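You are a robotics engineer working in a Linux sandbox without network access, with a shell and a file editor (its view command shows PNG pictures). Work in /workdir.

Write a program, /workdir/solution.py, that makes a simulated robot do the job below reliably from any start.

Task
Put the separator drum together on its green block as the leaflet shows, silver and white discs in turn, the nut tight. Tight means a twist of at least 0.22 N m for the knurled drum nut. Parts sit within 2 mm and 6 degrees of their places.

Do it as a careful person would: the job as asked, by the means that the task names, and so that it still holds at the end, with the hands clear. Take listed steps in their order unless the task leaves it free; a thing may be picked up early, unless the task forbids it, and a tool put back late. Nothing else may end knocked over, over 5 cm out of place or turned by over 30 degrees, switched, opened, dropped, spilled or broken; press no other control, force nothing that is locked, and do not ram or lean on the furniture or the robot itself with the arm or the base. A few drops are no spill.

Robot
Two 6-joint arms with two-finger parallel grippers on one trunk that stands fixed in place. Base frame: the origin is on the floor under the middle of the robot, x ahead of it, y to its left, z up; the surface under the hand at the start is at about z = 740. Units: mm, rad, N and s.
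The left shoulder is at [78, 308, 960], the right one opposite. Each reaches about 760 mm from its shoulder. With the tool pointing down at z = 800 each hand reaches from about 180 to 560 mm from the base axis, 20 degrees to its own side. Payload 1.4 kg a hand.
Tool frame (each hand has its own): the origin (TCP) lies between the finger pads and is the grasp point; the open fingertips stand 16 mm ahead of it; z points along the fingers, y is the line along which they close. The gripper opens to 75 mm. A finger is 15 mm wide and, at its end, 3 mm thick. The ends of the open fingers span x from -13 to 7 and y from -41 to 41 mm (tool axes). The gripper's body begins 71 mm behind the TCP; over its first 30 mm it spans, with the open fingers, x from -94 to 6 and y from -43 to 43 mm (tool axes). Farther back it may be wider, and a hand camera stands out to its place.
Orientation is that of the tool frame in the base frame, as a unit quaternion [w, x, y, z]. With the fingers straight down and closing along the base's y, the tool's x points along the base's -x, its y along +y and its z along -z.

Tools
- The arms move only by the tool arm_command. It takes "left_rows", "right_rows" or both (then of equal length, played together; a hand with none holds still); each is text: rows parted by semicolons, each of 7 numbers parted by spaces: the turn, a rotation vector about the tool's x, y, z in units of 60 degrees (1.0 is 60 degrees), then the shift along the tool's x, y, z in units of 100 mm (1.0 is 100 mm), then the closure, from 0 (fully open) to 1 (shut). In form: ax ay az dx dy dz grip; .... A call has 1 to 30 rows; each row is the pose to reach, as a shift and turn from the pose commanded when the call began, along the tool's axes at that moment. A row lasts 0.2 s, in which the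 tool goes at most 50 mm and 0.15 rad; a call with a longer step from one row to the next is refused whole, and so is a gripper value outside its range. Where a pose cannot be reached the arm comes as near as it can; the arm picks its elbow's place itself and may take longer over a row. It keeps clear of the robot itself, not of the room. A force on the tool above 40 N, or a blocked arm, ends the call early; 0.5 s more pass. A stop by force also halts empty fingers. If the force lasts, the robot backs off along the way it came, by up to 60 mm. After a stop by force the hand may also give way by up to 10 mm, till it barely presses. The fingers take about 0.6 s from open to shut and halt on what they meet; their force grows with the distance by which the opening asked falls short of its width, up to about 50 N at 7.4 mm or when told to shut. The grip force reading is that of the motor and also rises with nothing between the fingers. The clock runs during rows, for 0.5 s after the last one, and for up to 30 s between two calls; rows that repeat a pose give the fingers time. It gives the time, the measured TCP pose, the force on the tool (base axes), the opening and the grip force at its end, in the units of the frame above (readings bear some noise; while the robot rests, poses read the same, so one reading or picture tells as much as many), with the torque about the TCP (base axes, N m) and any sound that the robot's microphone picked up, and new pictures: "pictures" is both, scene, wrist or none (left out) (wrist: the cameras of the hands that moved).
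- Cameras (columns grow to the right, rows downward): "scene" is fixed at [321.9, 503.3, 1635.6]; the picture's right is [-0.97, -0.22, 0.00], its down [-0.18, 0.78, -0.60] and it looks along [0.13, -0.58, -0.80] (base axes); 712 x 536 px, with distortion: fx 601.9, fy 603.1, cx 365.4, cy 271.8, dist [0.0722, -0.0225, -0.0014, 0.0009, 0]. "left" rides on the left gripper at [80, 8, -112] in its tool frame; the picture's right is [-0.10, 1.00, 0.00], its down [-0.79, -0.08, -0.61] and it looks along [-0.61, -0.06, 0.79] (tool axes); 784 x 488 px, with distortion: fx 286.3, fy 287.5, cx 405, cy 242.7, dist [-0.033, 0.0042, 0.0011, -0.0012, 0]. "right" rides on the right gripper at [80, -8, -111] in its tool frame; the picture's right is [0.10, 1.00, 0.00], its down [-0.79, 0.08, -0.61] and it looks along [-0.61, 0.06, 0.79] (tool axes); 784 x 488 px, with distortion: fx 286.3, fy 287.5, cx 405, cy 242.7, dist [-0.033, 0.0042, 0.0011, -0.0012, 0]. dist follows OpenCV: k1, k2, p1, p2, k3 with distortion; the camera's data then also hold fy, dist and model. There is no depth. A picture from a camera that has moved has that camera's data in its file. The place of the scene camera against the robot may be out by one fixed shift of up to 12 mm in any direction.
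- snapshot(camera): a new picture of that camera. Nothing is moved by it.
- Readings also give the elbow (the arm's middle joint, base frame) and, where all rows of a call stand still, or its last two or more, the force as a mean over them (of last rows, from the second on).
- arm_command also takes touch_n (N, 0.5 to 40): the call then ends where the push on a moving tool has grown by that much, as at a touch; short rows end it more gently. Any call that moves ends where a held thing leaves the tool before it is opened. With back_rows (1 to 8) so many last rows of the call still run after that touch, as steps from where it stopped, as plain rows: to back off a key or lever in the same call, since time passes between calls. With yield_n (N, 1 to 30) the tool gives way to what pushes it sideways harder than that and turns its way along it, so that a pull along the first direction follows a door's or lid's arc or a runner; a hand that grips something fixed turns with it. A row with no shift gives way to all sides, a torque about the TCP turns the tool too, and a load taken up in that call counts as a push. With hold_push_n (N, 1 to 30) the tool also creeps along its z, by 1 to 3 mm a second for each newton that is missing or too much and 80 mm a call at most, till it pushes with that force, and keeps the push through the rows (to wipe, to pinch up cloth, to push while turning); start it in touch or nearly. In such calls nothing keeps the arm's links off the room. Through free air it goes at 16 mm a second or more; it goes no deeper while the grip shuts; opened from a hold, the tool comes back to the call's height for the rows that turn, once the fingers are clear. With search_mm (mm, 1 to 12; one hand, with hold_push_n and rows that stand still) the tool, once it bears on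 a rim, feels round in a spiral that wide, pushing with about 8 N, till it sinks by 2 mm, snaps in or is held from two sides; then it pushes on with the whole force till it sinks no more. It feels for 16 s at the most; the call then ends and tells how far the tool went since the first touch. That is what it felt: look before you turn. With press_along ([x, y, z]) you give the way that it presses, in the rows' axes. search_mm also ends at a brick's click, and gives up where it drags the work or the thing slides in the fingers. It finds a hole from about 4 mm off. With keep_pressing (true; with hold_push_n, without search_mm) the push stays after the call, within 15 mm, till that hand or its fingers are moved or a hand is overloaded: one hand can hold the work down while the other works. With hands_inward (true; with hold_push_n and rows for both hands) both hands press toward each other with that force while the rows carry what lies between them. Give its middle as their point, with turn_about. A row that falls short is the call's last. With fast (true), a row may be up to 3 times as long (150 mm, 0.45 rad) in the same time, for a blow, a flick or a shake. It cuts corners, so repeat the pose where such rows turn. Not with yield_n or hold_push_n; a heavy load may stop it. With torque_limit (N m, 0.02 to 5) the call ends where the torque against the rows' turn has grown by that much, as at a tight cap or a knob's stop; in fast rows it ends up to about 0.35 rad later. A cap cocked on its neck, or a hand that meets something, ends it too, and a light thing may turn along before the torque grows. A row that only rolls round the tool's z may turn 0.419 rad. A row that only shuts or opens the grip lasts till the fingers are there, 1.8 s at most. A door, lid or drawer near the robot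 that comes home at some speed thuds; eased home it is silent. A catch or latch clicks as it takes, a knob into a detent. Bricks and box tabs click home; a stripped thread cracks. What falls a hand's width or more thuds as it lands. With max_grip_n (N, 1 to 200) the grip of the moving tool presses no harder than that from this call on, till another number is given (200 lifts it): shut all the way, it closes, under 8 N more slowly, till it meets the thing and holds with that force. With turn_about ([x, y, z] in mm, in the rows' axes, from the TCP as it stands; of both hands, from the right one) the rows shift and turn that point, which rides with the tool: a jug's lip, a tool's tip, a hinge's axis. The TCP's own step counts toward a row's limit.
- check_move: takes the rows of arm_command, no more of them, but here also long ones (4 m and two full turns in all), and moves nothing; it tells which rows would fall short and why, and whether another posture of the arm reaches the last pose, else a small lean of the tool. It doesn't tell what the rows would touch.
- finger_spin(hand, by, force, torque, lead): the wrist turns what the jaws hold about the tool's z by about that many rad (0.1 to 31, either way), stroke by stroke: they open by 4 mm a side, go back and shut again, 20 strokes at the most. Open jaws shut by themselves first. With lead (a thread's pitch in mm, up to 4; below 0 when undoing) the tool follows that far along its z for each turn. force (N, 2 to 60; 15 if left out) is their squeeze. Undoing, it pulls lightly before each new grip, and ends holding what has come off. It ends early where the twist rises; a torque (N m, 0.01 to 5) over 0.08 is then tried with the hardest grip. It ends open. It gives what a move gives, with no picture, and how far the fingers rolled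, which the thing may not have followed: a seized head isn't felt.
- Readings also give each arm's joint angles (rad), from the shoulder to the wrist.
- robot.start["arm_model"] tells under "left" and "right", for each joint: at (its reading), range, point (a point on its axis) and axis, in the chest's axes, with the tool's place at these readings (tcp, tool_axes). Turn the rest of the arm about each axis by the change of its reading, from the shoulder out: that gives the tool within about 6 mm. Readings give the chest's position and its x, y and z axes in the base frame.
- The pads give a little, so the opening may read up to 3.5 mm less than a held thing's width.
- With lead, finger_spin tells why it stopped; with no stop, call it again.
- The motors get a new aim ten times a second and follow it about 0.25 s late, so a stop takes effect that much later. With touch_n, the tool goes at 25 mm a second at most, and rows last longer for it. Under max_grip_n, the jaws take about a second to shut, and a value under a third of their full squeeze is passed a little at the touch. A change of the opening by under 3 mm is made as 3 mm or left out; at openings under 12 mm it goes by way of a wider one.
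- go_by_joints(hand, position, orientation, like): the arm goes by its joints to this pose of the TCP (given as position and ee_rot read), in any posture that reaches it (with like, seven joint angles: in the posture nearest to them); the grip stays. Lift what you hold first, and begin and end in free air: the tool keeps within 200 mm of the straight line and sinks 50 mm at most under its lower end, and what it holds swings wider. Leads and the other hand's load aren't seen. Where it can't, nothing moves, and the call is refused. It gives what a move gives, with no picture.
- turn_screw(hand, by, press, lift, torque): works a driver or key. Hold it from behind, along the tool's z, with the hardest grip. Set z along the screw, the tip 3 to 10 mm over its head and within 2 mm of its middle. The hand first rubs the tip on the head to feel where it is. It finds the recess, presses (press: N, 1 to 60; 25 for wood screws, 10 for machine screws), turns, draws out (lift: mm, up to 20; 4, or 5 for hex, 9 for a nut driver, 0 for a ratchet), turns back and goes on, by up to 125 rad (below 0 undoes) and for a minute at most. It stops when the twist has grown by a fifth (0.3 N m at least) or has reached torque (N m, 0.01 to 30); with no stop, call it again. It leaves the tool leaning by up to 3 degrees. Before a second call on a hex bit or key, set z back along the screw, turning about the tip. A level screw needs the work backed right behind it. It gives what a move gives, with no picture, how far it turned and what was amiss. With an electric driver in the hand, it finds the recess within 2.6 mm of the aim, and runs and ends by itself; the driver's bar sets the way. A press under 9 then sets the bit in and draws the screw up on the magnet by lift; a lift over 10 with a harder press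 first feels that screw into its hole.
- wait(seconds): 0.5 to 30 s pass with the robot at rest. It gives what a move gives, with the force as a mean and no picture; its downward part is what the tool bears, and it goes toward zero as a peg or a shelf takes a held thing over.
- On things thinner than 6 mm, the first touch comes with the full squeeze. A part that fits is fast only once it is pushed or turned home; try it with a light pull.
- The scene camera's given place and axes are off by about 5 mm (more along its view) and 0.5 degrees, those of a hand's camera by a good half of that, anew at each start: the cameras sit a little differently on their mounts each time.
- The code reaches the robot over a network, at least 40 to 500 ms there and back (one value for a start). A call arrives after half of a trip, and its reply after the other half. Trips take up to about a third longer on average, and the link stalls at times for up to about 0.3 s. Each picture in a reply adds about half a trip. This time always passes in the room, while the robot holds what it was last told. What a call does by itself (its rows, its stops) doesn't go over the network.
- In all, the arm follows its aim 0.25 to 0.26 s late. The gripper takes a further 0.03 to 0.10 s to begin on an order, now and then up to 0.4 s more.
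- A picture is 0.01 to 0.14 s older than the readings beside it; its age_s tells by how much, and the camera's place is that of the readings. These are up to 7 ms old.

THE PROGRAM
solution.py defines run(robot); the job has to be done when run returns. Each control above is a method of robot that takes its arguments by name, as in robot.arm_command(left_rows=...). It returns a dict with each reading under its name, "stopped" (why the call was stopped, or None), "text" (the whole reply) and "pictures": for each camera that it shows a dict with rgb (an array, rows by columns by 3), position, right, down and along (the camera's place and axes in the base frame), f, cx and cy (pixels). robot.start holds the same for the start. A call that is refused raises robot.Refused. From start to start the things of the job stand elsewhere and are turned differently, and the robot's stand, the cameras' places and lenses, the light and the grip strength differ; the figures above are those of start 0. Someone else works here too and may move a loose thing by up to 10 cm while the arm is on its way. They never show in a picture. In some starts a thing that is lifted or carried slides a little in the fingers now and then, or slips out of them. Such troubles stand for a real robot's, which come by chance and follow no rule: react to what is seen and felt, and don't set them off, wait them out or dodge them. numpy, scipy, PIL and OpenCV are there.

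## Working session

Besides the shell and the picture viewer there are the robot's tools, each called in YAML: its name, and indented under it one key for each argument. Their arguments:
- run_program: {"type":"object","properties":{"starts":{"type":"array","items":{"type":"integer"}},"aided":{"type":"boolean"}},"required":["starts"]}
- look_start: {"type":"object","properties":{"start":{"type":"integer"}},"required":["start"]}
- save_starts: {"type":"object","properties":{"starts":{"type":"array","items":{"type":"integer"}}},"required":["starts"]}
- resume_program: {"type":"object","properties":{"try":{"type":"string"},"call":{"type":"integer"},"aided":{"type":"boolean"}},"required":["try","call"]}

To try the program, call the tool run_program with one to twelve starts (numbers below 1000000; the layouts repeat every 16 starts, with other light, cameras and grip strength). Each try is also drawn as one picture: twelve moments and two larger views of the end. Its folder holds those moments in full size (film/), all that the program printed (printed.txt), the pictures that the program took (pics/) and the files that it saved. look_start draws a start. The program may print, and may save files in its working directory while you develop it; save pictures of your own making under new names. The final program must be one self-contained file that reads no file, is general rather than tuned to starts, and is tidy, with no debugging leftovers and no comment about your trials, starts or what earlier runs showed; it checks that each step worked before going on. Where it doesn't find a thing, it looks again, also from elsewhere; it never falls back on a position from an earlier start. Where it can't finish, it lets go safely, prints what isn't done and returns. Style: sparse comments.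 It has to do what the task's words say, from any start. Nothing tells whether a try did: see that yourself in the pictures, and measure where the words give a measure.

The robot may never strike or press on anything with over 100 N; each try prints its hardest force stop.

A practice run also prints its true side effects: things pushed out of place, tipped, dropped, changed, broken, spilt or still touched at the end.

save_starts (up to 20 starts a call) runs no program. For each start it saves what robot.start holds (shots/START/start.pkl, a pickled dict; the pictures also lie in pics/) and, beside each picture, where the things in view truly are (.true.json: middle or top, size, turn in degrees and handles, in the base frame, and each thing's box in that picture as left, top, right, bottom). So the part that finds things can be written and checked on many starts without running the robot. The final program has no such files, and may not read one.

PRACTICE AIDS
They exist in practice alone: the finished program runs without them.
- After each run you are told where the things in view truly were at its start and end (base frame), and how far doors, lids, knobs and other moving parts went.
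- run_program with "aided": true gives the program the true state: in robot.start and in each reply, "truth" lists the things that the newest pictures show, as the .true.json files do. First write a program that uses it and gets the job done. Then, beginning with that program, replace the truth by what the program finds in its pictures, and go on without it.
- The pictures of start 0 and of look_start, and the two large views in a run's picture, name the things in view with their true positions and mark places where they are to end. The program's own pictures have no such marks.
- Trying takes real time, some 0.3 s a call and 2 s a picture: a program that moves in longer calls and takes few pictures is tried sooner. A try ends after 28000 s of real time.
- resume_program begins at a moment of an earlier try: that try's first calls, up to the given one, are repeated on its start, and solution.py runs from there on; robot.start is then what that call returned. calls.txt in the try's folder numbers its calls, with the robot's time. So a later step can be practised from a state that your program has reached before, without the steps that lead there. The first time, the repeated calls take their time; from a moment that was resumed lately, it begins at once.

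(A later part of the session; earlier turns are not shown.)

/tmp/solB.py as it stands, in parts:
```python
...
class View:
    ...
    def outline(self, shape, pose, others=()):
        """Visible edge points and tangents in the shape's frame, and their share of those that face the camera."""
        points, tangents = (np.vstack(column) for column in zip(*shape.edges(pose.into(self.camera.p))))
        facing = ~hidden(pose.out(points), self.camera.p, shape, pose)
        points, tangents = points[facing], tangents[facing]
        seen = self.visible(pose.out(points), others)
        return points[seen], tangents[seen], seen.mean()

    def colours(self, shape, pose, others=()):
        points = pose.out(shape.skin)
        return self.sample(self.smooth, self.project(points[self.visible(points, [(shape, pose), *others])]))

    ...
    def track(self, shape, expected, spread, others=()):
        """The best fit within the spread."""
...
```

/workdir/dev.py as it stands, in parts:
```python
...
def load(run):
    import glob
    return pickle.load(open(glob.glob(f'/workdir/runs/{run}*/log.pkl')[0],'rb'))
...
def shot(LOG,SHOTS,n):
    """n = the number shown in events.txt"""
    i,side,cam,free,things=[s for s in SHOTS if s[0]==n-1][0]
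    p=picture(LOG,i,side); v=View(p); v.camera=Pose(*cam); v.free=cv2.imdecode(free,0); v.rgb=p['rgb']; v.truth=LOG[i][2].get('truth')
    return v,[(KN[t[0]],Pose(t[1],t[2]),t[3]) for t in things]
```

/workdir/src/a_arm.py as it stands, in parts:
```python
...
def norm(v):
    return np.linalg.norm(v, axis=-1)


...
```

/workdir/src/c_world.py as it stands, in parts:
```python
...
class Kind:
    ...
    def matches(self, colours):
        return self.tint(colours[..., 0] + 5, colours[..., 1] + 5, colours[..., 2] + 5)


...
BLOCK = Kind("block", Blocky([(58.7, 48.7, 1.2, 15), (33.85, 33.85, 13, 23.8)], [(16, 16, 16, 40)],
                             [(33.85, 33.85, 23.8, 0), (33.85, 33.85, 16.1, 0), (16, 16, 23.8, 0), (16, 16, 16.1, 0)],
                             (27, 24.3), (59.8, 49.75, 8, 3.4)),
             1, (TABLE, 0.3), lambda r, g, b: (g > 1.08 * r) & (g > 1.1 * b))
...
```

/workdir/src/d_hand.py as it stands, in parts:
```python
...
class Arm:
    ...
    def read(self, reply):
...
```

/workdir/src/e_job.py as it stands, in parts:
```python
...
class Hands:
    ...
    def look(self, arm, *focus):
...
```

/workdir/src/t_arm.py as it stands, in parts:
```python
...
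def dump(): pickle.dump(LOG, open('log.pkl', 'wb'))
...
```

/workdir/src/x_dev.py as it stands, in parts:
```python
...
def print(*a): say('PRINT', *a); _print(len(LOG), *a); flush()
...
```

View /workdir/v/a.png

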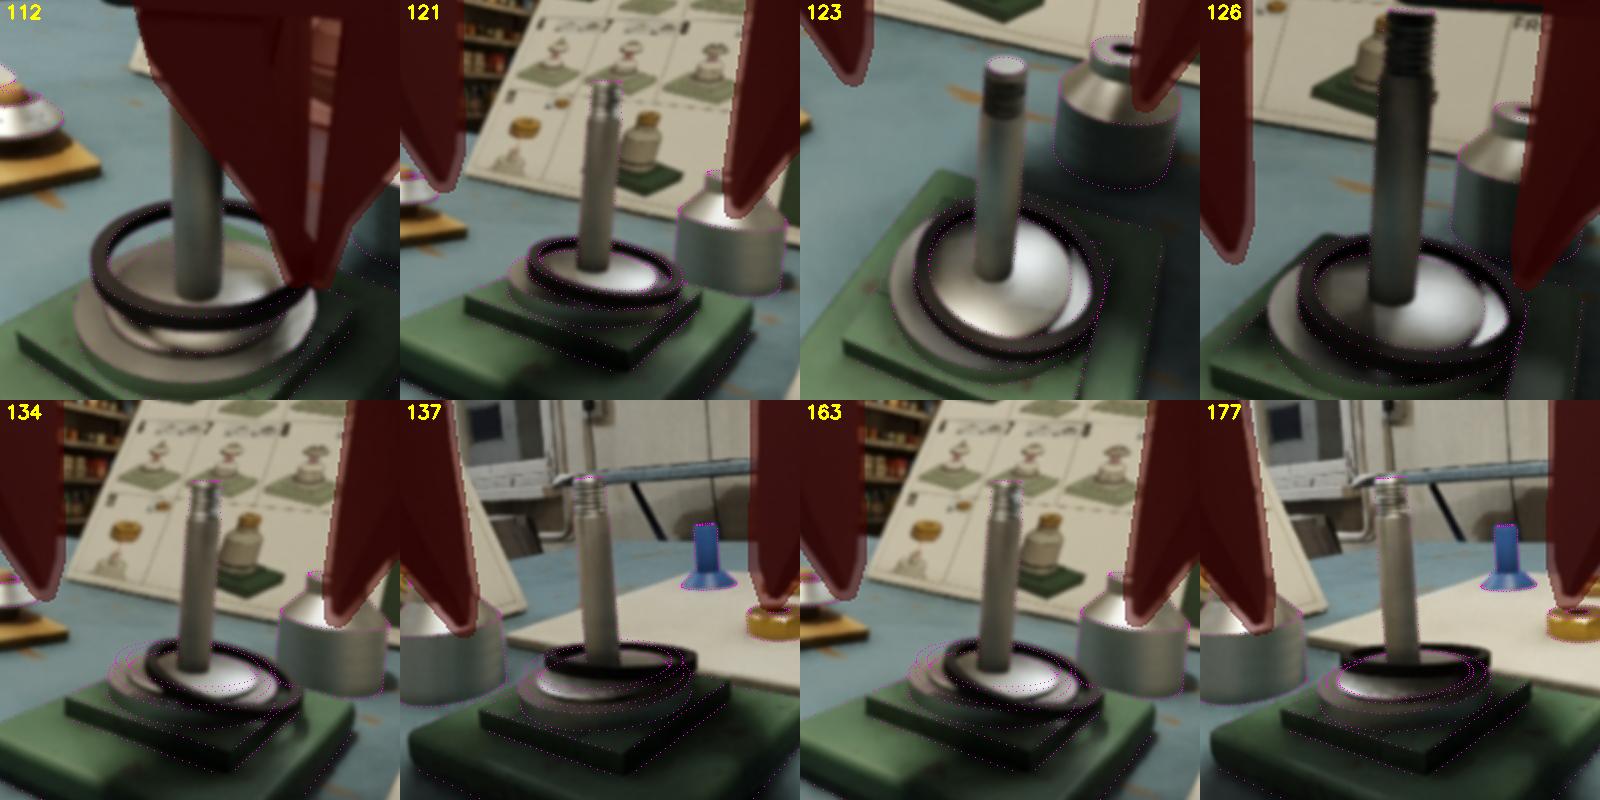

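```bash
cd /workdir
cat > t31.py <<'EOF'
from dev import *
import glob
rng=np.random.default_rng(0); rows=[]
for d in ['runs/035_start58','runs/035_start61','runs/033_start31','runs/033_start21','runs/034_start51','runs/034_start53','runs/034_start49','runs/033_start28']:
    L,S=load(d[5:])
    for s in S[2:22]+S[22::12]:
        n=s[0]+1; v,T=shot(L,S,n)
        B=[p for k,p,_ in T if k is BLOCK]
        if not B: continue
        others=[(k.shape,p) for k,p,_ in T if k is not BLOCK]
        if norm(B[0].p-v.camera.p)>290 or v.outline(BLOCK.shape,B[0],others)[2]<.25: continue
        for null in (0,1,1):
            a=rng.uniform(0,7); p=B[0]+null*rng.uniform(20,100)*np.array([np.cos(a),np.sin(a),0])
            r=v.track(BLOCK.shape,p,np.diag([2.5,2.5,1.5,.01,.01,.02])**2,others); c=v.colours(BLOCK.shape,r.pose,others)
            rows.append((null,r.score,r.share,r.strain,len(c),BLOCK.matches(c).mean() if len(c) else 0,int(d[-2:]),n))
R=np.array(rows); pickle.dump(R,open('blk.pkl','wb'))
for null in (0,1):
    X=R[(R[:,0]==null)&(R[:,2]>.15)]; print(null,len(X),np.percentile(X[:,1],[0,2,10,50,90,98,100]))
    print(X[np.argsort(X[:,1]*(1-2*null))][:9,1:])
EOF
OMP_NUM_THREADS=1 timeout 550 python3 t31.py; grep -h -B1 "ring_seated" runs/03[345]_start*/events.txt | grep -A1 look | paste - - - | sed -E 's/.*(rin[0-9]+|UNSEEN:sealing).*ring_seated (\w+).*/\1 \2/' | grep -E "^(rin|UNS)" | sort | uniq -c | awk '{printf "%s %s x%s; ",$2,$3,$1}'; echo; grep -h "held.*UNSEEN" runs/03[34]_start*/events.txt | awk '{print $3,$4}' | sort | uniq -c
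```

```text
0 159 [0.12 0.36 0.43 0.52 0.59 0.65 0.7 ]
[[  0.12   0.86  12.12  36.     0.97  21.    17.  ]
 [  0.32   0.63   0.12  17.     0.88  58.    70.  ]
 [  0.34   0.64   1.26  17.     0.71  58.    39.  ]
 [  0.36   0.79   0.86  26.     0.96  58.    31.  ]
 [  0.37   0.72   1.17  23.     1.    58.    58.  ]
 [  0.37   0.32   5.82   0.     0.    49.   189.  ]
 [  0.38   0.54   0.19   0.     0.    21.   522.  ]
 [  0.38   0.57   0.13   0.     0.    31.   168.  ]
 [  0.38   0.6    0.3    0.     0.    21.   133.  ]]
1 311 [0.   0.04 0.05 0.14 0.25 0.33 0.42]
[[  0.42   0.17  19.31   6.     1.    51.    58.  ]
 [  0.37   0.57   1.54  15.     0.27  49.    69.  ]
 [  0.35   1.     6.62  36.     0.75  28.    34.  ]
 [  0.34   1.     8.63  36.     0.69  49.    28.  ]
 [  0.34   1.     8.59  36.     0.69  58.    49.  ]
 [  0.33   1.    19.49  36.     0.72  58.    22.  ]
 [  0.33   0.49  10.07  11.     0.91  21.   456.  ]
 [  0.33   0.78  18.57  36.     0.97  21.    17.  ]
 [  0.32   1.     6.22  36.     0.72  58.    51.  ]]
UNSEEN:sealing False x1; UNSEEN:sealing True x2; rin33 True x1; rin34 False x1; rin38 False x1; rin39 True x1; rin41 False x1; rin42 True x1; rin43 False x1; rin43 True x1; rin44 True x2; rin45 False x1; rin45 True x3; rin46 False x4; rin46 True x1; rin47 False x3; rin47 True x4; rin48 False x2; rin48 True x4; rin49 False x1; rin49 True x3; rin50 False x2; rin50 True x6; rin51 False x1; rin51 True x2; rin52 False x1; rin52 True x3; rin53 False x3; rin53 True x4; rin54 False x2; rin54 True x1; rin55 True x7; rin56 True x3; rin57 True x1; rin58 True x1; rin60 True x1; rin63 True x1; rin65 True x1; rin67 True x1; 
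      7 disc UNSEEN
      1 drum bottom
      1 drum cover
```

```bash
cd /workdir && python3 - <<'EOF'
import pickle
L,S=pickle.load(open('/workdir/runs/035_start61/log.pkl','rb'))
for i in range(240,250):
    n,kw,r=L[i]; t=[t for t in r.get('truth') or [] if t['name']=='disc holder']; s='left' if 'left_rows' in kw else 'right'
    print(i+1,s,kw.get(s+'_rows','').count(';')+1,r['t'],r[s+'_position'],r[s+'_opening'],r[s+'_grasp_force'],r[s+'_force'],t and (t[0]['centre'],t[0]['tilt']))
EOF
grep -H "held.*UNSEEN" runs/03[34]_start*/events.txt | sed -E 's/ +/ /g; s/runs.//; s/.events.txt//; s/\[ /[/g' | cut -c1-175
```

```text
241 right 7 463.6 [429.9, -109.1, 826.9] 54.4 0.0 [-0.7, 1.0, 4.3] ([435.0, -105.0, 802.0], 0)
242 right 1 464.4 [429.9, -109.1, 826.8] 54.4 0.0 [-0.2, 0.8, 3.9] ([435.0, -105.0, 802.0], 0)
243 right 7 466.9 [430.9, -108.6, 816.1] 54.4 0.0 [0.2, -0.1, 3.5] ([435.0, -105.0, 802.0], 0)
244 right 3 469.9 [430.1, -109.8, 813.8] 18.2 25.0 [0.0, 1.3, 4.1] ([434.0, -106.0, 803.0], 0)
245 right 9 472.3 [428.8, -108.1, 843.7] 18.2 25.0 [0.2, -0.2, -6.1] ([434.0, -106.0, 831.0], 0)
246 right 1 473.1 [428.8, -108.1, 843.8] 18.2 25.3 [0.6, 0.4, -4.7] ([434.0, -106.0, 831.0], 0)
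247 right 15 475.8 [428.4, -108.8, 904.7] 0.0 39.6 [1.0, 0.6, 0.1] ([434.0, -106.0, 802.0], 1)
248 right 1 476.6 [428.4, -109.0, 904.6] 0.0 39.8 [0.7, 0.2, 1.2] ([434.0, -106.0, 802.0], 1)
249 right 3 478.1 [428.4, -109.0, 904.6] 55.4 0.1 [-0.4, -0.2, -0.4] ([434.0, -106.0, 802.0], 1)
250 right 4 479.6 [428.5, -109.0, 904.6] 55.4 0.0 [2.1, 0.9, 0.6] ([434.0, -106.0, 802.0], 1)
033_start18:339 held disc UNSEEN local [-1.8 -0. 9.3] at [443.8 76.6 817.6] tilt 0.3 open 46.4 true tilt 16 err [-2.6 1.3 0.5]
033_start21: 20 held drum bottom UNSEEN local [20.4 -0.3 48.7] at [294.4 -388.1 891.9] tilt 20.9 open 12.2 true tilt 19 err [-3.5 -0. 5.4]
034_start45:328 held drum cover UNSEEN local [6.6 0. 26. ] at [587.7 -56.1 767.2] tilt 0.4 open 58.0 true tilt 0 err [-0.4 -0.1 -0.6]
034_start50:299 held disc UNSEEN local [-0.9 0. 10.7] at [443.5 77.4 816.8] tilt 0.4 open 47.0 true tilt 17 err [-3.3 2.2 1.8]
034_start50:309 held disc UNSEEN local [-0.9 0. 10.7] at [443.8 77.5 816.9] tilt 0.3 open 47.0 true tilt 17 err [-3. 2.4 0.9]
034_start50:318 held disc UNSEEN local [-0.9 0. 10.7] at [443.9 76.4 817.1] tilt 0.4 open 47.0 true tilt 17 err [-2.9 2.4 1.1]
034_start51:296 held disc UNSEEN local [-2.4 -0. 9.9] at [481.5 84.7 815.1] tilt 0.7 open 46.9 true tilt 22 err [-1.4 1.2 1.3]
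034_start51:306 held disc UNSEEN local [-2.4 -0. 9.9] at [483.8 83.3 819.3] tilt 0.4 open 46.9 true tilt 21 err [-2.1 0.9 0.4]
034_start55:179 held disc UNSEEN local [-3.1 0.2 9.2] at [464.2 -85.6 816.5] tilt 0.1 open 46.2 true tilt 10 err [-1.7 1.5 1.8]
```

```bash
cd /workdir
cat > t32.py <<'EOF'
# first dip of each disc on the tube: outcome, dip displacement, true offset of disc from the holder before the dip
import re,glob,pickle,numpy as np
np.set_printoptions(precision=1,suppress=True)
rows=[]
for d in sorted(glob.glob('runs/03[34]_start*')):
    E=open(d+'/events.txt').read().split('\n'); idx=None
    for i,l in enumerate(E):
        m=re.search(r"STEP fit_part \['disc', (\d)\]",l)
        if m: idx=int(m.group(1)); dips=0
        elif 'STEP' in l: idx=None
        if idx is None: continue
        if ' PLAN ' in l: side,pitch=re.search(r'(left|right) swing \S+ pitch (\d+)',l).groups()
        if ' held ' in l: held=l
        if ' look ' in l: look=l
        if ' dip ' in l:
            dips+=1
            if dips==2:
                e=[float(x) for x in re.findall(r'-?[\d.]+',held.split('err')[-1])[:3]] if 'err' in held else [np.nan]*3
                m=re.search(r'dip (\w+) (\S+) -> (\S+)',l); miss=any('MISSED' in x for x in E[i+1:i+3])
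                rows.append((idx,m.group(1)=='True',miss,float(m.group(2)),float(m.group(3)),*e,side=='left',int(pitch),int(re.search(r'seen(\d+)',held).group(1)) if 'seen' in held else 0,'hol' in look,'bot' in look.split('UNSEEN')[0],int(d[-2:]),int(l.split()[0])))
R=np.array(rows,float)
for k in range(7):
    X=R[R[:,0]==k]; print(k,len(X),'dip ok %d missed %d'%(X[:,1].sum(),X[:,2].sum()),'err',np.nanmean(X[:,5:8],0),np.nanstd(X[:,5:8],0),'score %.0f hol %d bot %d'%(X[:,10].mean(),X[:,11].sum(),X[:,12].sum()))
print(R[R[:,2]==1][:,[0,3,4,5,6,7,8,9,10,13,14]])
EOF
python3 t32.py
```

```text
0 24 dip ok 24 missed 0 err [-0.2  0.3  0.7] [0.6 0.6 0.5] score 62 hol 24 bot 14
1 24 dip ok 24 missed 0 err [-0.1 -0.1  0.6] [0.6 0.6 0.5] score 61 hol 15 bot 20
2 24 dip ok 22 missed 2 err [-0.4  0.7  0.9] [0.5 0.5 0.5] score 61 hol 15 bot 12
3 24 dip ok 22 missed 2 err [-0.6  0.6  0.8] [0.7 0.7 0.4] score 61 hol 6 bot 15
4 24 dip ok 21 missed 3 err [-0.7  0.8  0.9] [0.6 0.7 0.5] score 60 hol 2 bot 13
5 23 dip ok 14 missed 9 err [-1.   1.4  1.2] [0.6 0.7 0.5] score 58 hol 2 bot 16
6 23 dip ok 20 missed 3 err [-0.7  0.9  0.9] [0.6 0.5 0.4] score 59 hol 0 bot 13
[[  5.   13.    6.   -1.1   1.3   1.5   1.   20.   61.   18.  296. ]
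 [  6.   11.1   4.6  -1.    1.2   0.6   1.   20.   68.   18.  336. ]
 [  5.   11.7   7.3  -0.7   1.1   1.3   1.   25.   63.   21.  339. ]
 [  2.   12.7   7.   -0.3   1.2   0.9   1.   25.   59.   25.  227. ]
 [  5.   11.6   6.2  -1.1   2.    0.8   1.   25.   60.   25.  329. ]
 [  6.   11.6   6.9  -0.6   0.9   0.9   1.   25.   56.   25.  362. ]
 [  3.   10.3   6.4  -1.5   1.4   0.7   1.   25.   65.   28.  235. ]
 [  4.   12.8   7.5  -0.8   2.2   1.1   1.   25.   62.   29.  268. ]
 [  5.   12.1   7.6  -1.4   2.2   1.5   1.   25.   63.   29.  301. ]
 [  3.   10.2   7.8  -2.3   1.7   1.8   1.   30.   62.   30.  235. ]
 [  6.   10.7   7.6  -2.2   1.5   1.4   1.   30.   63.   30.  322. ]
 [  4.   12.9   6.   -1.1  -1.1   0.4   0.   35.   61.   43.  278. ]
 [  5.   10.2   7.3  -0.4   1.5   0.6   1.   40.   55.   43.  314. ]
 [  5.   11.6   8.   -2.2   2.8   1.9   1.   25.   57.   45.  256. ]
 [  5.   13.    7.5   0.1   1.7   1.3   1.   25.   60.   48.  288. ]
 [  5.   13.3   6.1  -2.1   1.5   1.9   1.   20.   57.   50.  289. ]
 [  4.   12.5   5.4  -0.5   0.7   1.1   1.   20.   69.   51.  293. ]
 [  2.   11.5   6.5  -0.9   1.3   2.    1.   25.   51.   55.  176. ]
 [  5.   12.1   8.2  -1.9   2.5   1.6   1.   25.   54.   55.  263. ]]
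```

```bash
cd /workdir && wc -l src/*.py && cat mk.sh ed.py
```

```text
   137 src/a_arm.py
   289 src/b_vision.py
   300 src/c_world.py
   232 src/d_hand.py
   633 src/e_job.py
    10 src/f_run.py
    72 src/old_a_arm.py
   174 src/old_b_vision.py
    56 src/t_arm.py
   119 src/x_dev.py
  2022 total
# mk.sh [file | RUN/ckN.pkl] : dev build;  mk.sh final : plain build
cd /workdir; cat src/a_arm.py src/b_vision.py src/c_world.py src/d_hand.py src/e_job.py src/f_run.py > solution.py
case "$1" in final) ;; *.pkl) cat src/x_dev.py >> solution.py; echo "run = resumed('$1')" >> solution.py;; *) cat src/x_dev.py $1 >> solution.py;; esac
python3 -m py_compile solution.py
def sub(p,*pairs):
    p='/workdir/src/'+p; s=open(p).read()
    for a,b in zip(pairs[::2],pairs[1::2]):
        assert s.count(a)==1,(p,a,s.count(a)); s=s.replace(a,b)
    open(p,'w').write(s)
def between(p,start,end,new):
    p='/workdir/src/'+p; s=open(p).read(); assert s.count(start)==1,(start,s.count(start)); i=s.index(start); j=s.index(end,i) if end else len(s)
    open(p,'w').write(s[:i]+new+s[j:])
```

```bash
cd /workdir && cat src/a_arm.py
```

```text
"""Assembles the separator drum: hand cameras fit the parts' edges, a Kalman filter ties arms and parts together."""
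from collections import namedtuple
from contextlib import suppress
from functools import cache

import cv2
import numpy as np
from scipy.linalg import block_diag
from scipy.ndimage import gaussian_filter1d
from scipy.spatial.transform import Rotation

UP = np.array([0.0, 0.0, 1.0])
JOINTS = [0, 1, 3, 4, 5, 6]


class Trouble(Exception):
    pass


class Shortfall(Trouble):
    pass


# ---------------------------------------------------------------- geometry

def rot(vector):
    return cv2.Rodrigues(np.asarray(vector, float))[0]


def rotvec(matrix):
    return Rotation.from_matrix(matrix).as_rotvec()


def turn(degrees):
    return rot(UP * np.radians(degrees))


def norm(v):
    return np.linalg.norm(v, axis=-1)


def unit(v):
    return v / np.maximum(norm(v), 1e-9)[..., None]


def wrap(degrees, period=360):
    return (degrees + period / 2) % period - period / 2


def bearing(v):
    return np.degrees(np.arctan2(v[1], v[0]))


def tool_axes(heading, pitch):
    """Fingers down, their tips leaning by pitch toward heading (degrees)."""
    return turn(heading) @ rot([0, -np.radians(pitch), 0]) @ np.diag([-1.0, 1.0, -1.0])


class Pose:
    def __init__(self, R, p):
        self.R, self.p = np.array(R, float), np.array(p, float)

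    def __matmul__(self, other):
        return Pose(self.R @ other.R, self.R @ other.p + self.p)

    def __add__(self, shift):
        return Pose(self.R, self.p + shift)

    def inverse(self):
        return Pose(self.R.T, -self.R.T @ self.p)

    def out(self, points):
        return points @ self.R.T + self.p

    def into(self, points):
        return (points - self.p) @ self.R

    def nudged(self, step):
        """Shifted by step[:3] and turned about its own origin by step[3:]."""
        return Pose(rot(step[3:]) @ self.R, self.p + step[:3])

    def minus(self, other):
        return np.r_[self.p - other.p, rotvec(self.R @ other.R.T)]

    @property
    def tilt(self):
        return np.degrees(np.arccos(np.clip(self.R[2, 2], -1, 1)))

    @property
    def yaw(self):
        return bearing(self.R[:, 1]) - 90


def upright(p, yaw=0.0):
    return Pose(turn(yaw), p)


class Chain:
    def __init__(self, start, side):
        model = start["arm_model"][side]
        origin, axes = np.array(start["chest position"]), np.array(start["chest axes"])
        self.at = np.array(model["at"])[JOINTS]
        self.limits = np.array(model["range"])[JOINTS]
        self.points = np.array(model["point"])[JOINTS] @ axes + origin
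        self.axes = unit(np.array(model["axis"])[JOINTS] @ axes)
        self.tcp = np.array(model["tcp"]) @ axes + origin
        self.tool = rot(rotvec((np.array(model["tool_axes"]) @ axes).T))

    def forward(self, q):
        """The tool's pose and its Jacobian."""
        R, t, axes, points = np.eye(3), np.zeros(3), [], []
        for axis, point, angle in zip(self.axes, self.points, q - self.at):
            axes.append(R @ axis)
            points.append(R @ point + t)
            step = rot(axis * angle)
            R, t = R @ step, t + R @ (point - step @ point)
        p, axes = R @ self.tcp + t, np.array(axes)
        return Pose(R @ self.tool, p), np.vstack([np.cross(axes, p - np.array(points)).T, axes.T])

    def inverse(self, goal, q):
        q, weight = q.copy(), np.array([1, 1, 1, 200, 200, 200.0])
        for _ in range(25):
            pose, J = self.forward(q)
            error = goal.minus(pose) * weight
            if np.abs(error).max() < 0.005:
                return q
            J = J * weight[:, None]
            step = np.linalg.solve(J.T @ J + 4 * np.eye(6), J.T @ error)
            q += step * min(1, 0.4 / np.abs(step).max())
        return None

    def room(self, q):
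        """The least angle by which q stays within the joints' ranges and short of a stretched elbow."""
        if q is None:
            return -1.0
        return min((q[2] - 0.3) / 2, np.min(q - self.limits[:, 0]), np.min(self.limits[:, 1] - q))
```

```bash
cd /workdir && cat src/c_world.py
```

```text
# ---------------------------------------------------------------- the parts

TABLE, BOARD = 740.0, 750.3


class Kind:
    """A sort of part: how many there are, where they rest (height, doubt) and a test of their colour."""

    def __init__(self, name, shape, count, level, tint, weight=0.0):
        self.name, self.shape, self.count, self.level, self.tint, self.weight = name, shape, count, level, tint, weight

    def matches(self, colours):
        return self.tint(colours[..., 0] + 5, colours[..., 1] + 5, colours[..., 2] + 5)


def pale(r, g, b):
    return (r < 1.7 * g) & (b < 1.25 * g) & (r > 0.75 * g) & (g > 45)


BLOCK = Kind("block", Blocky([(58.7, 48.7, 1.2, 15), (33.85, 33.85, 13, 23.8)], [(16, 16, 16, 40)],
                             [(33.85, 33.85, 23.8, 0), (33.85, 33.85, 16.1, 0), (16, 16, 23.8, 0), (16, 16, 16.1, 0)],
                             (27, 24.3), (59.8, 49.75, 8, 3.4)),
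             1, (TABLE, 0.3), lambda r, g, b: (g > 1.08 * r) & (g > 1.1 * b))
BOTTOM = Kind("drum bottom", Round([(0, 8), (32, 8), (32, 14.1), (24.5, 14.1), (24.5, 16.1), (6.4, 19.8), (6.4, 76.3),
                                    (5.9, 76.3), (5.9, 87.7), (4.85, 88.7), (0, 88.7)], [2, 4, 9], [1], [5, 7], (28.5, 14.2)),
              1, (BOARD - 3, 5), pale, 0.6)
RING = Kind("sealing ring", Round([(29.6, 4.6), (25.5, 4.6), (25.5, 0), (29.6, 0), (29.6, 4.6)], [0, 1], [2, 3], [3], (27.5, 4.7)),
            1, (BOARD + 9, 0.5), lambda r, g, b: (r < 80) & (g < 80) & (b < 80))
HOLDER = Kind("disc holder", Round([(6.9, 0), (23.1, 0.35), (23.1, 0.5), (12.7, 11.2), (9.45, 11.2), (9.45, 47.3), (7.1, 50.3),
                                    (6.9, 50.3)], [1, 7], [5, 6], [2, 4], (17, 7)),
              1, (BOARD, 0.5), lambda r, g, b: (b > 1.5 * r) & (b > 1.22 * g), 0.1)
DISC = Kind("disc", Round([(10, 0), (23.9, 0), (23.9, 2), (13.95, 12), (10, 12)], [3, 4], [1, 2], [2], (19, 7.1)),
            7, (BOARD + 12, 0.4), pale, 0.1)
CONE = Kind("red cone", Round([(10, 0), (24, 0), (24, 1.8), (14, 11.7), (12.5, 11.7), (12.5, 22), (10, 22)],
                              [5, 6], [1, 2], [2, 4], (19, 7)),
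            1, (BOARD + 12, 0.4), lambda r, g, b: (r > 1.7 * g) & (r > 1.7 * b), 0.1)
COVER = Kind("drum cover", Round([(7, 0), (29.6, 0), (29.6, 35.5), (15.95, 49.3), (15.95, 58.1), (7, 58.1)],
                                 [2, 4, 5], [1], [1, 2, 3], (23, 42.4)),
             1, (BOARD - 3, 5), pale, 0.7)
NUT = Kind("drum nut", Round([(6.3, 0), (16, 0), (17.3, 1.6), (17.3, 11.2), (16, 13.1), (6.3, 13.1)],
                             [4, 5], [1, 2, 3], [2], (17.35, 6)),
           1, (BOARD, 0.5), lambda r, g, b: (r > 1.35 * b) & (g > 1.2 * b), 0.4)
KINDS = [BLOCK, CONE, HOLDER, RING, NUT, COVER, BOTTOM, DISC]
FOOT = Blocky([(14.5, 14.5, 0, 8)], [(0, 0, 0, 0)], [(14.5, 14.5, 0.3, 7.2)], (10, 0))


# ---------------------------------------------------------------- what is known

class Belief:
    """A Kalman filter; each node owns a slice of its error state."""

    def __init__(self):
        self.P, self.nodes = np.zeros((0, 0)), []

    def enrol(self, node, doubts):
        node.index = len(self.P) + np.arange(len(doubts))
        self.P = block_diag(self.P, np.diag(np.square(doubts)))
        self.nodes.append(node)

    def loosen(self, index, doubts, keep=1.0):
        self.P[index] *= np.reshape(keep, (-1, 1))
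        self.P[:, index] *= keep
        self.P[index, index] += np.square(doubts)

    def update(self, H, info, pull):
        gain = self.P @ H.T @ np.linalg.inv(np.eye(len(H)) + info @ H @ self.P @ H.T)
        change = gain @ pull
        self.P = self.P - gain @ info @ H @ self.P
        self.P = (self.P + self.P.T) / 2
        for node in self.nodes:
            node.correct(change[node.index])


def about(twists, lever):
    """Twists (columns) taken at a point that lies by lever from their own."""
    return np.vstack([twists[:3] + np.cross(twists[3:].T, lever).T, twists[3:]])


class Node:
    """A pose that rides on its parent (None: the room)."""

    def __init__(self, belief, parent, local, doubts):
        self.belief, self.parent, self.local = belief, parent, local
        belief.enrol(self, doubts)

    @property
    def pose(self):
        return self.parent.pose @ self.local if self.parent else self.local

    def correct(self, change):
        self.local = self.local.nudged(change)

    def jacobian(self, point):
        J = self.parent.jacobian(point) if self.parent else np.zeros((6, len(self.belief.P)))
        R = self.parent.pose.R if self.parent else np.eye(3)
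        J[:, self.index] += about(block_diag(R, R), point - self.pose.p)
        return J

    def against(self, other):
        """How the error state moves this node relative to the other."""
        point = self.pose.p
        return self.jacobian(point) - (other.jacobian(point) if other else 0)

    def loosen(self, doubts):
        self.belief.loosen(self.index, doubts)

    def hand_to(self, parent):
        frame = parent.pose if parent else upright([0, 0, 0])
        change = np.eye(len(self.belief.P))
        change[self.index] = block_diag(frame.R.T, frame.R.T) @ self.against(parent)
        self.belief.P = change @ self.belief.P @ change.T
        self.parent, self.local = parent, frame.inverse() @ self.pose

    def reset(self, parent, local, doubts):
        self.parent, self.local = parent, local
        self.belief.loosen(self.index, doubts, 0.0)

    def pin(self, local, doubts):
        """Takes it as known that the node lies at this pose on its parent."""
        info = np.diag(1 / np.square(doubts))
        self.belief.update(np.eye(len(self.belief.P))[self.index], info, info @ local.minus(self.local))


class Excess:
    """By what share a thing looks larger than its shape, which one camera takes for its being nearer."""

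    def __init__(self, belief, doubt):
        self.share = 0.0
        belief.enrol(self, [doubt])

    def correct(self, change):
        self.share += change[0]


class Thing(Node):
    def __init__(self, belief, kind):
        super().__init__(belief, None, upright([0, 0, 0]), np.zeros(6))
        self.kind, self.shape, self.name = kind, kind.shape, kind.name
        self.excess = Excess(belief, 0.15 / min(kind.shape.radius, 40))
        self.found, self.seen, self.home, self.pips = False, None, None, []

    @property
    def fitted(self):
        return isinstance(self.parent, Thing)

    @property
    def root(self):
        return self.parent.root if self.fitted else self

    @property
    def slip(self):
        """How far it may have gone unnoticed: in the fingers, or pushed where it stands."""
        if self.parent:
            return np.array([4, 0.5, 4, 0.04, 0.2, 0.04])
        return np.array([5, 5, 0, 0, 0, 0.1] if self.kind is BLOCK else [5, 5, 5, 0.1, 0.1, 0])

    def apparent(self, lens):
        """The pose in which the lens should see it, and how the error state moves that pose."""
        ray, H = self.pose.p - lens.pose.p, self.against(lens)
        H[:3, self.excess.index[0]] = -ray
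        return self.pose + -self.excess.share * ray, H


def pip_evidence(view, pose, bodies):
    """Positive where a disc's flank shows the six pips that only silver discs bear; empty where too little shows."""
    points = pose.out(np.array([circle(r, 26 - r, 144)[0] for r in np.arange(16.5, 21.1, 0.5)]))
    normals = unit(unit(points[4] - pose.out(UP * 7.5)) + pose.R[:, 2])
    clear = np.sum(unit(view.camera.p - points[4]) * normals, axis=1) > 0.4
    for row in points[[0, -1]]:
        clear &= view.visible(row + 0.3 * normals, bodies)
    clear = (clear & np.roll(clear, 2) & np.roll(clear, -2)).reshape(6, -1)
    if not clear.any(axis=0).all():
        return []
    shine = np.log(view.sample(view.smooth, view.project(points)).mean(axis=2) + 10)
    bumps = np.abs(shine[3:7] - (shine[:4] + shine[6:]) / 2).max(axis=0).reshape(6, -1)
    folded = (bumps * clear).sum(axis=0) / clear.sum(axis=0)
    return [np.log(1e-3 + (folded.max() - np.median(folded)) * (norm(view.camera.p - pose.p) / 39) ** 2)]


class World:
    def __init__(self):
        self.belief = Belief()
        self.parts = {kind: [Thing(self.belief, kind) for _ in range(kind.count)] for kind in KINDS}

    @property
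    def things(self):
        return [thing for parts in self.parts.values() for thing in parts if thing.root.found]

    def missing(self, kind):
        return [thing for thing in self.parts[kind] if not thing.found]

    def forget(self, thing):
        thing.parent, thing.local, thing.found, thing.pips = None, thing.pose, False, []

    def doubt(self, *kinds):
        """Forgets where the loose things of these kinds are, so that they are looked for anew."""
        for thing in self.things:
            if thing.kind in kinds and not thing.parent:
                self.forget(thing)

    def riders(self, thing):
        return [other for parts in self.parts.values() for other in parts if other.root is thing and other is not thing]

    def bodies(self, but=None):
        return [(thing.shape, thing.pose) for thing in self.things if thing is not but]

    def sight(self, view, lens, thing, doubts=np.zeros(6)):
        """The thing's best fit within what is believed and these further doubts, if it is a likely one."""
        view.camera, (pose, H), others = lens.pose, thing.apparent(lens), self.bodies(thing)
        own = H[:, thing.index] * doubts
        sighting = view.track(thing.shape, pose, H @ self.belief.P @ H.T + own @ own.T, others)
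        return sighting if self.plausible(view, thing.kind, sighting, others) else None

    def plausible(self, view, kind, sighting, others, new=False):
        if sighting.score < (0.4 if new else 0.33) or sighting.share < (0.55 if new else 0.15) or sighting.strain > 25:
            return False
        colours = view.colours(kind.shape, sighting.pose, others)
        if not new and (len(colours) < 8 or sighting.score > 0.55):
            return True
        return len(colours) >= 8 and kind.matches(colours).mean() > 0.4

    def absorb(self, view, lens, thing, sighting):
        """Edges err together, so a fit is trusted no further than a fraction of a pixel in place and size."""
        if thing.kind is DISC and not thing.fitted:
            thing.pips += pip_evidence(view, sighting.pose, self.bodies())
        ray = thing.pose.p - lens.pose.p
        pixel = norm(ray) / view.focal[0]
        depth = 0.25 * pixel / min(thing.shape.radius, 35) * ray
        floor = block_diag((0.15 * pixel) ** 2 * np.eye(3) + np.outer(depth, depth), 0.004 ** 2 * np.eye(3))
        damp = np.linalg.inv(np.eye(6) + sighting.info @ floor)
        self.belief.update(thing.apparent(lens)[1], damp @ sighting.info, damp @ sighting.pull)
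        thing.seen, view.camera = sighting, lens.pose

    def observe(self, view, lens, focus):
        """Fits the things that the view shows, the plainest first; loose ones in focus are also sought nearby."""
        def plainness(thing):
            share = view.outline(thing.shape, thing.pose, self.bodies(thing))[2]
            return (share > 0.25) * share * min(thing.shape.radius, 40) / norm(thing.pose.p - lens.pose.p)

        for thing in self.things:
            thing.seen = None
        for size, thing in sorted(((plainness(thing), thing) for thing in self.things), key=lambda pair: -pair[0]):
            if size < 0.04:
                break
            sighting = self.sight(view, lens, thing)
            if thing in focus and not thing.fitted:
                astray = self.sight(view, lens, thing, thing.slip)
                if astray and astray.score > (sighting.score + 0.06 if sighting else 0.4):
                    thing.loosen(thing.slip)
                    sighting = astray
            if sighting:
                self.absorb(view, lens, thing, sighting)

    def candidates(self, view, kind, level):
        """Poses on the level where the picture looks most like the kind, found tile by tile."""
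        shape, lift = kind.shape, UP * kind.shape.height / 3
        tinted = cv2.blur((kind.matches(view.smooth) * view.free).astype(np.float32), (41, 41))
        tiles = np.mgrid[12:view.free.shape[1]:24, 12:view.free.shape[0]:24].reshape(2, -1).T
        offsets = np.mgrid[-12:13:2, -12:13:2].reshape(2, -1).T
        poses, scores = [], []
        for tile, p in zip(tiles, view.on_level(tiles, level + lift[2]) - lift):
            if tinted[tile[1], tile[0]] < (0.1 if kind is BLOCK else 0.02) or norm(p - view.camera.p) > 480:
                continue
            for yaw in range(0, 180, 6) if kind is BLOCK else [0]:
                if 200 < p[0] < 680 and abs(p[1]) < 620:
                    score = view.slide(shape, upright(p, yaw), offsets)
                    poses.append(upright(view.on_level(tile + offsets[score.argmax()], level + lift[2])[0] - lift, yaw))
                    scores.append(score.max())
        places = np.array([pose.p for pose in poses])
        return [poses[i] for i in peaks(places, np.array(scores), 12, 4 + 2 * kind.count) if scores[i] > 0.12]

    def discover(self, view, lens, kind, anywhere):
        """Finds the missing things of a kind that the view shows, on their usual level or anywhere."""
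        level, doubt = (BOARD, 10) if anywhere and kind is not BLOCK else kind.level
        lean = 0.12 if doubt > 1 and (anywhere or kind is COVER) else 0.004
        doubts = np.array([12, 12, doubt, lean, lean, 0.1 if kind is BLOCK else 0.001])
        view.camera, first = lens.pose, self.missing(kind)[0]
        load = [(rider.shape, first.pose.inverse() @ rider.pose) for rider in self.riders(first)]
        found = []
        for pose in self.candidates(view, kind, level):
            H, others = lens.jacobian(pose.p), self.bodies() + [(shape, pose @ local) for shape, local in load]
            spread = np.diag(doubts ** 2) + H @ self.belief.P @ H.T
            sighting = view.fit(kind.shape, pose, spread, pose, others, (6, 5, 4, 3, 3, 2, 2, 1.5, 1.5))
            if self.plausible(view, kind, sighting, others, new=not load):
                found.append((sighting.score, view.camera.inverse() @ sighting.pose, pose.yaw))
        for (_, seen, yaw) in sorted(found, key=lambda entry: -entry[0]):
            view.camera = lens.pose
            ray = view.camera.R @ seen.p
            p = view.camera.p + ray * (level - view.camera.p[2]) / ray[2]
            if not self.missing(kind) or any(norm((p - thing.pose.p)[:2]) < 0.6 * (kind.shape.radius + thing.shape.radius)
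                                             for thing in self.things if thing.kind is not BLOCK and thing.pose.p[2] < level + 40):
                continue
            thing = self.missing(kind)[0]
            thing.reset(None, upright(p, yaw), doubts)
            thing.found, (pose, H) = True, thing.apparent(lens)
            sighting = view.fit(kind.shape, pose, H @ self.belief.P @ H.T, view.camera @ seen, self.bodies(thing), (3, 2, 1.5, 1.5))
            thing.found = self.plausible(view, kind, sighting, self.bodies(thing), new=not load)
            if thing.found:
                self.absorb(view, lens, thing, sighting)
```

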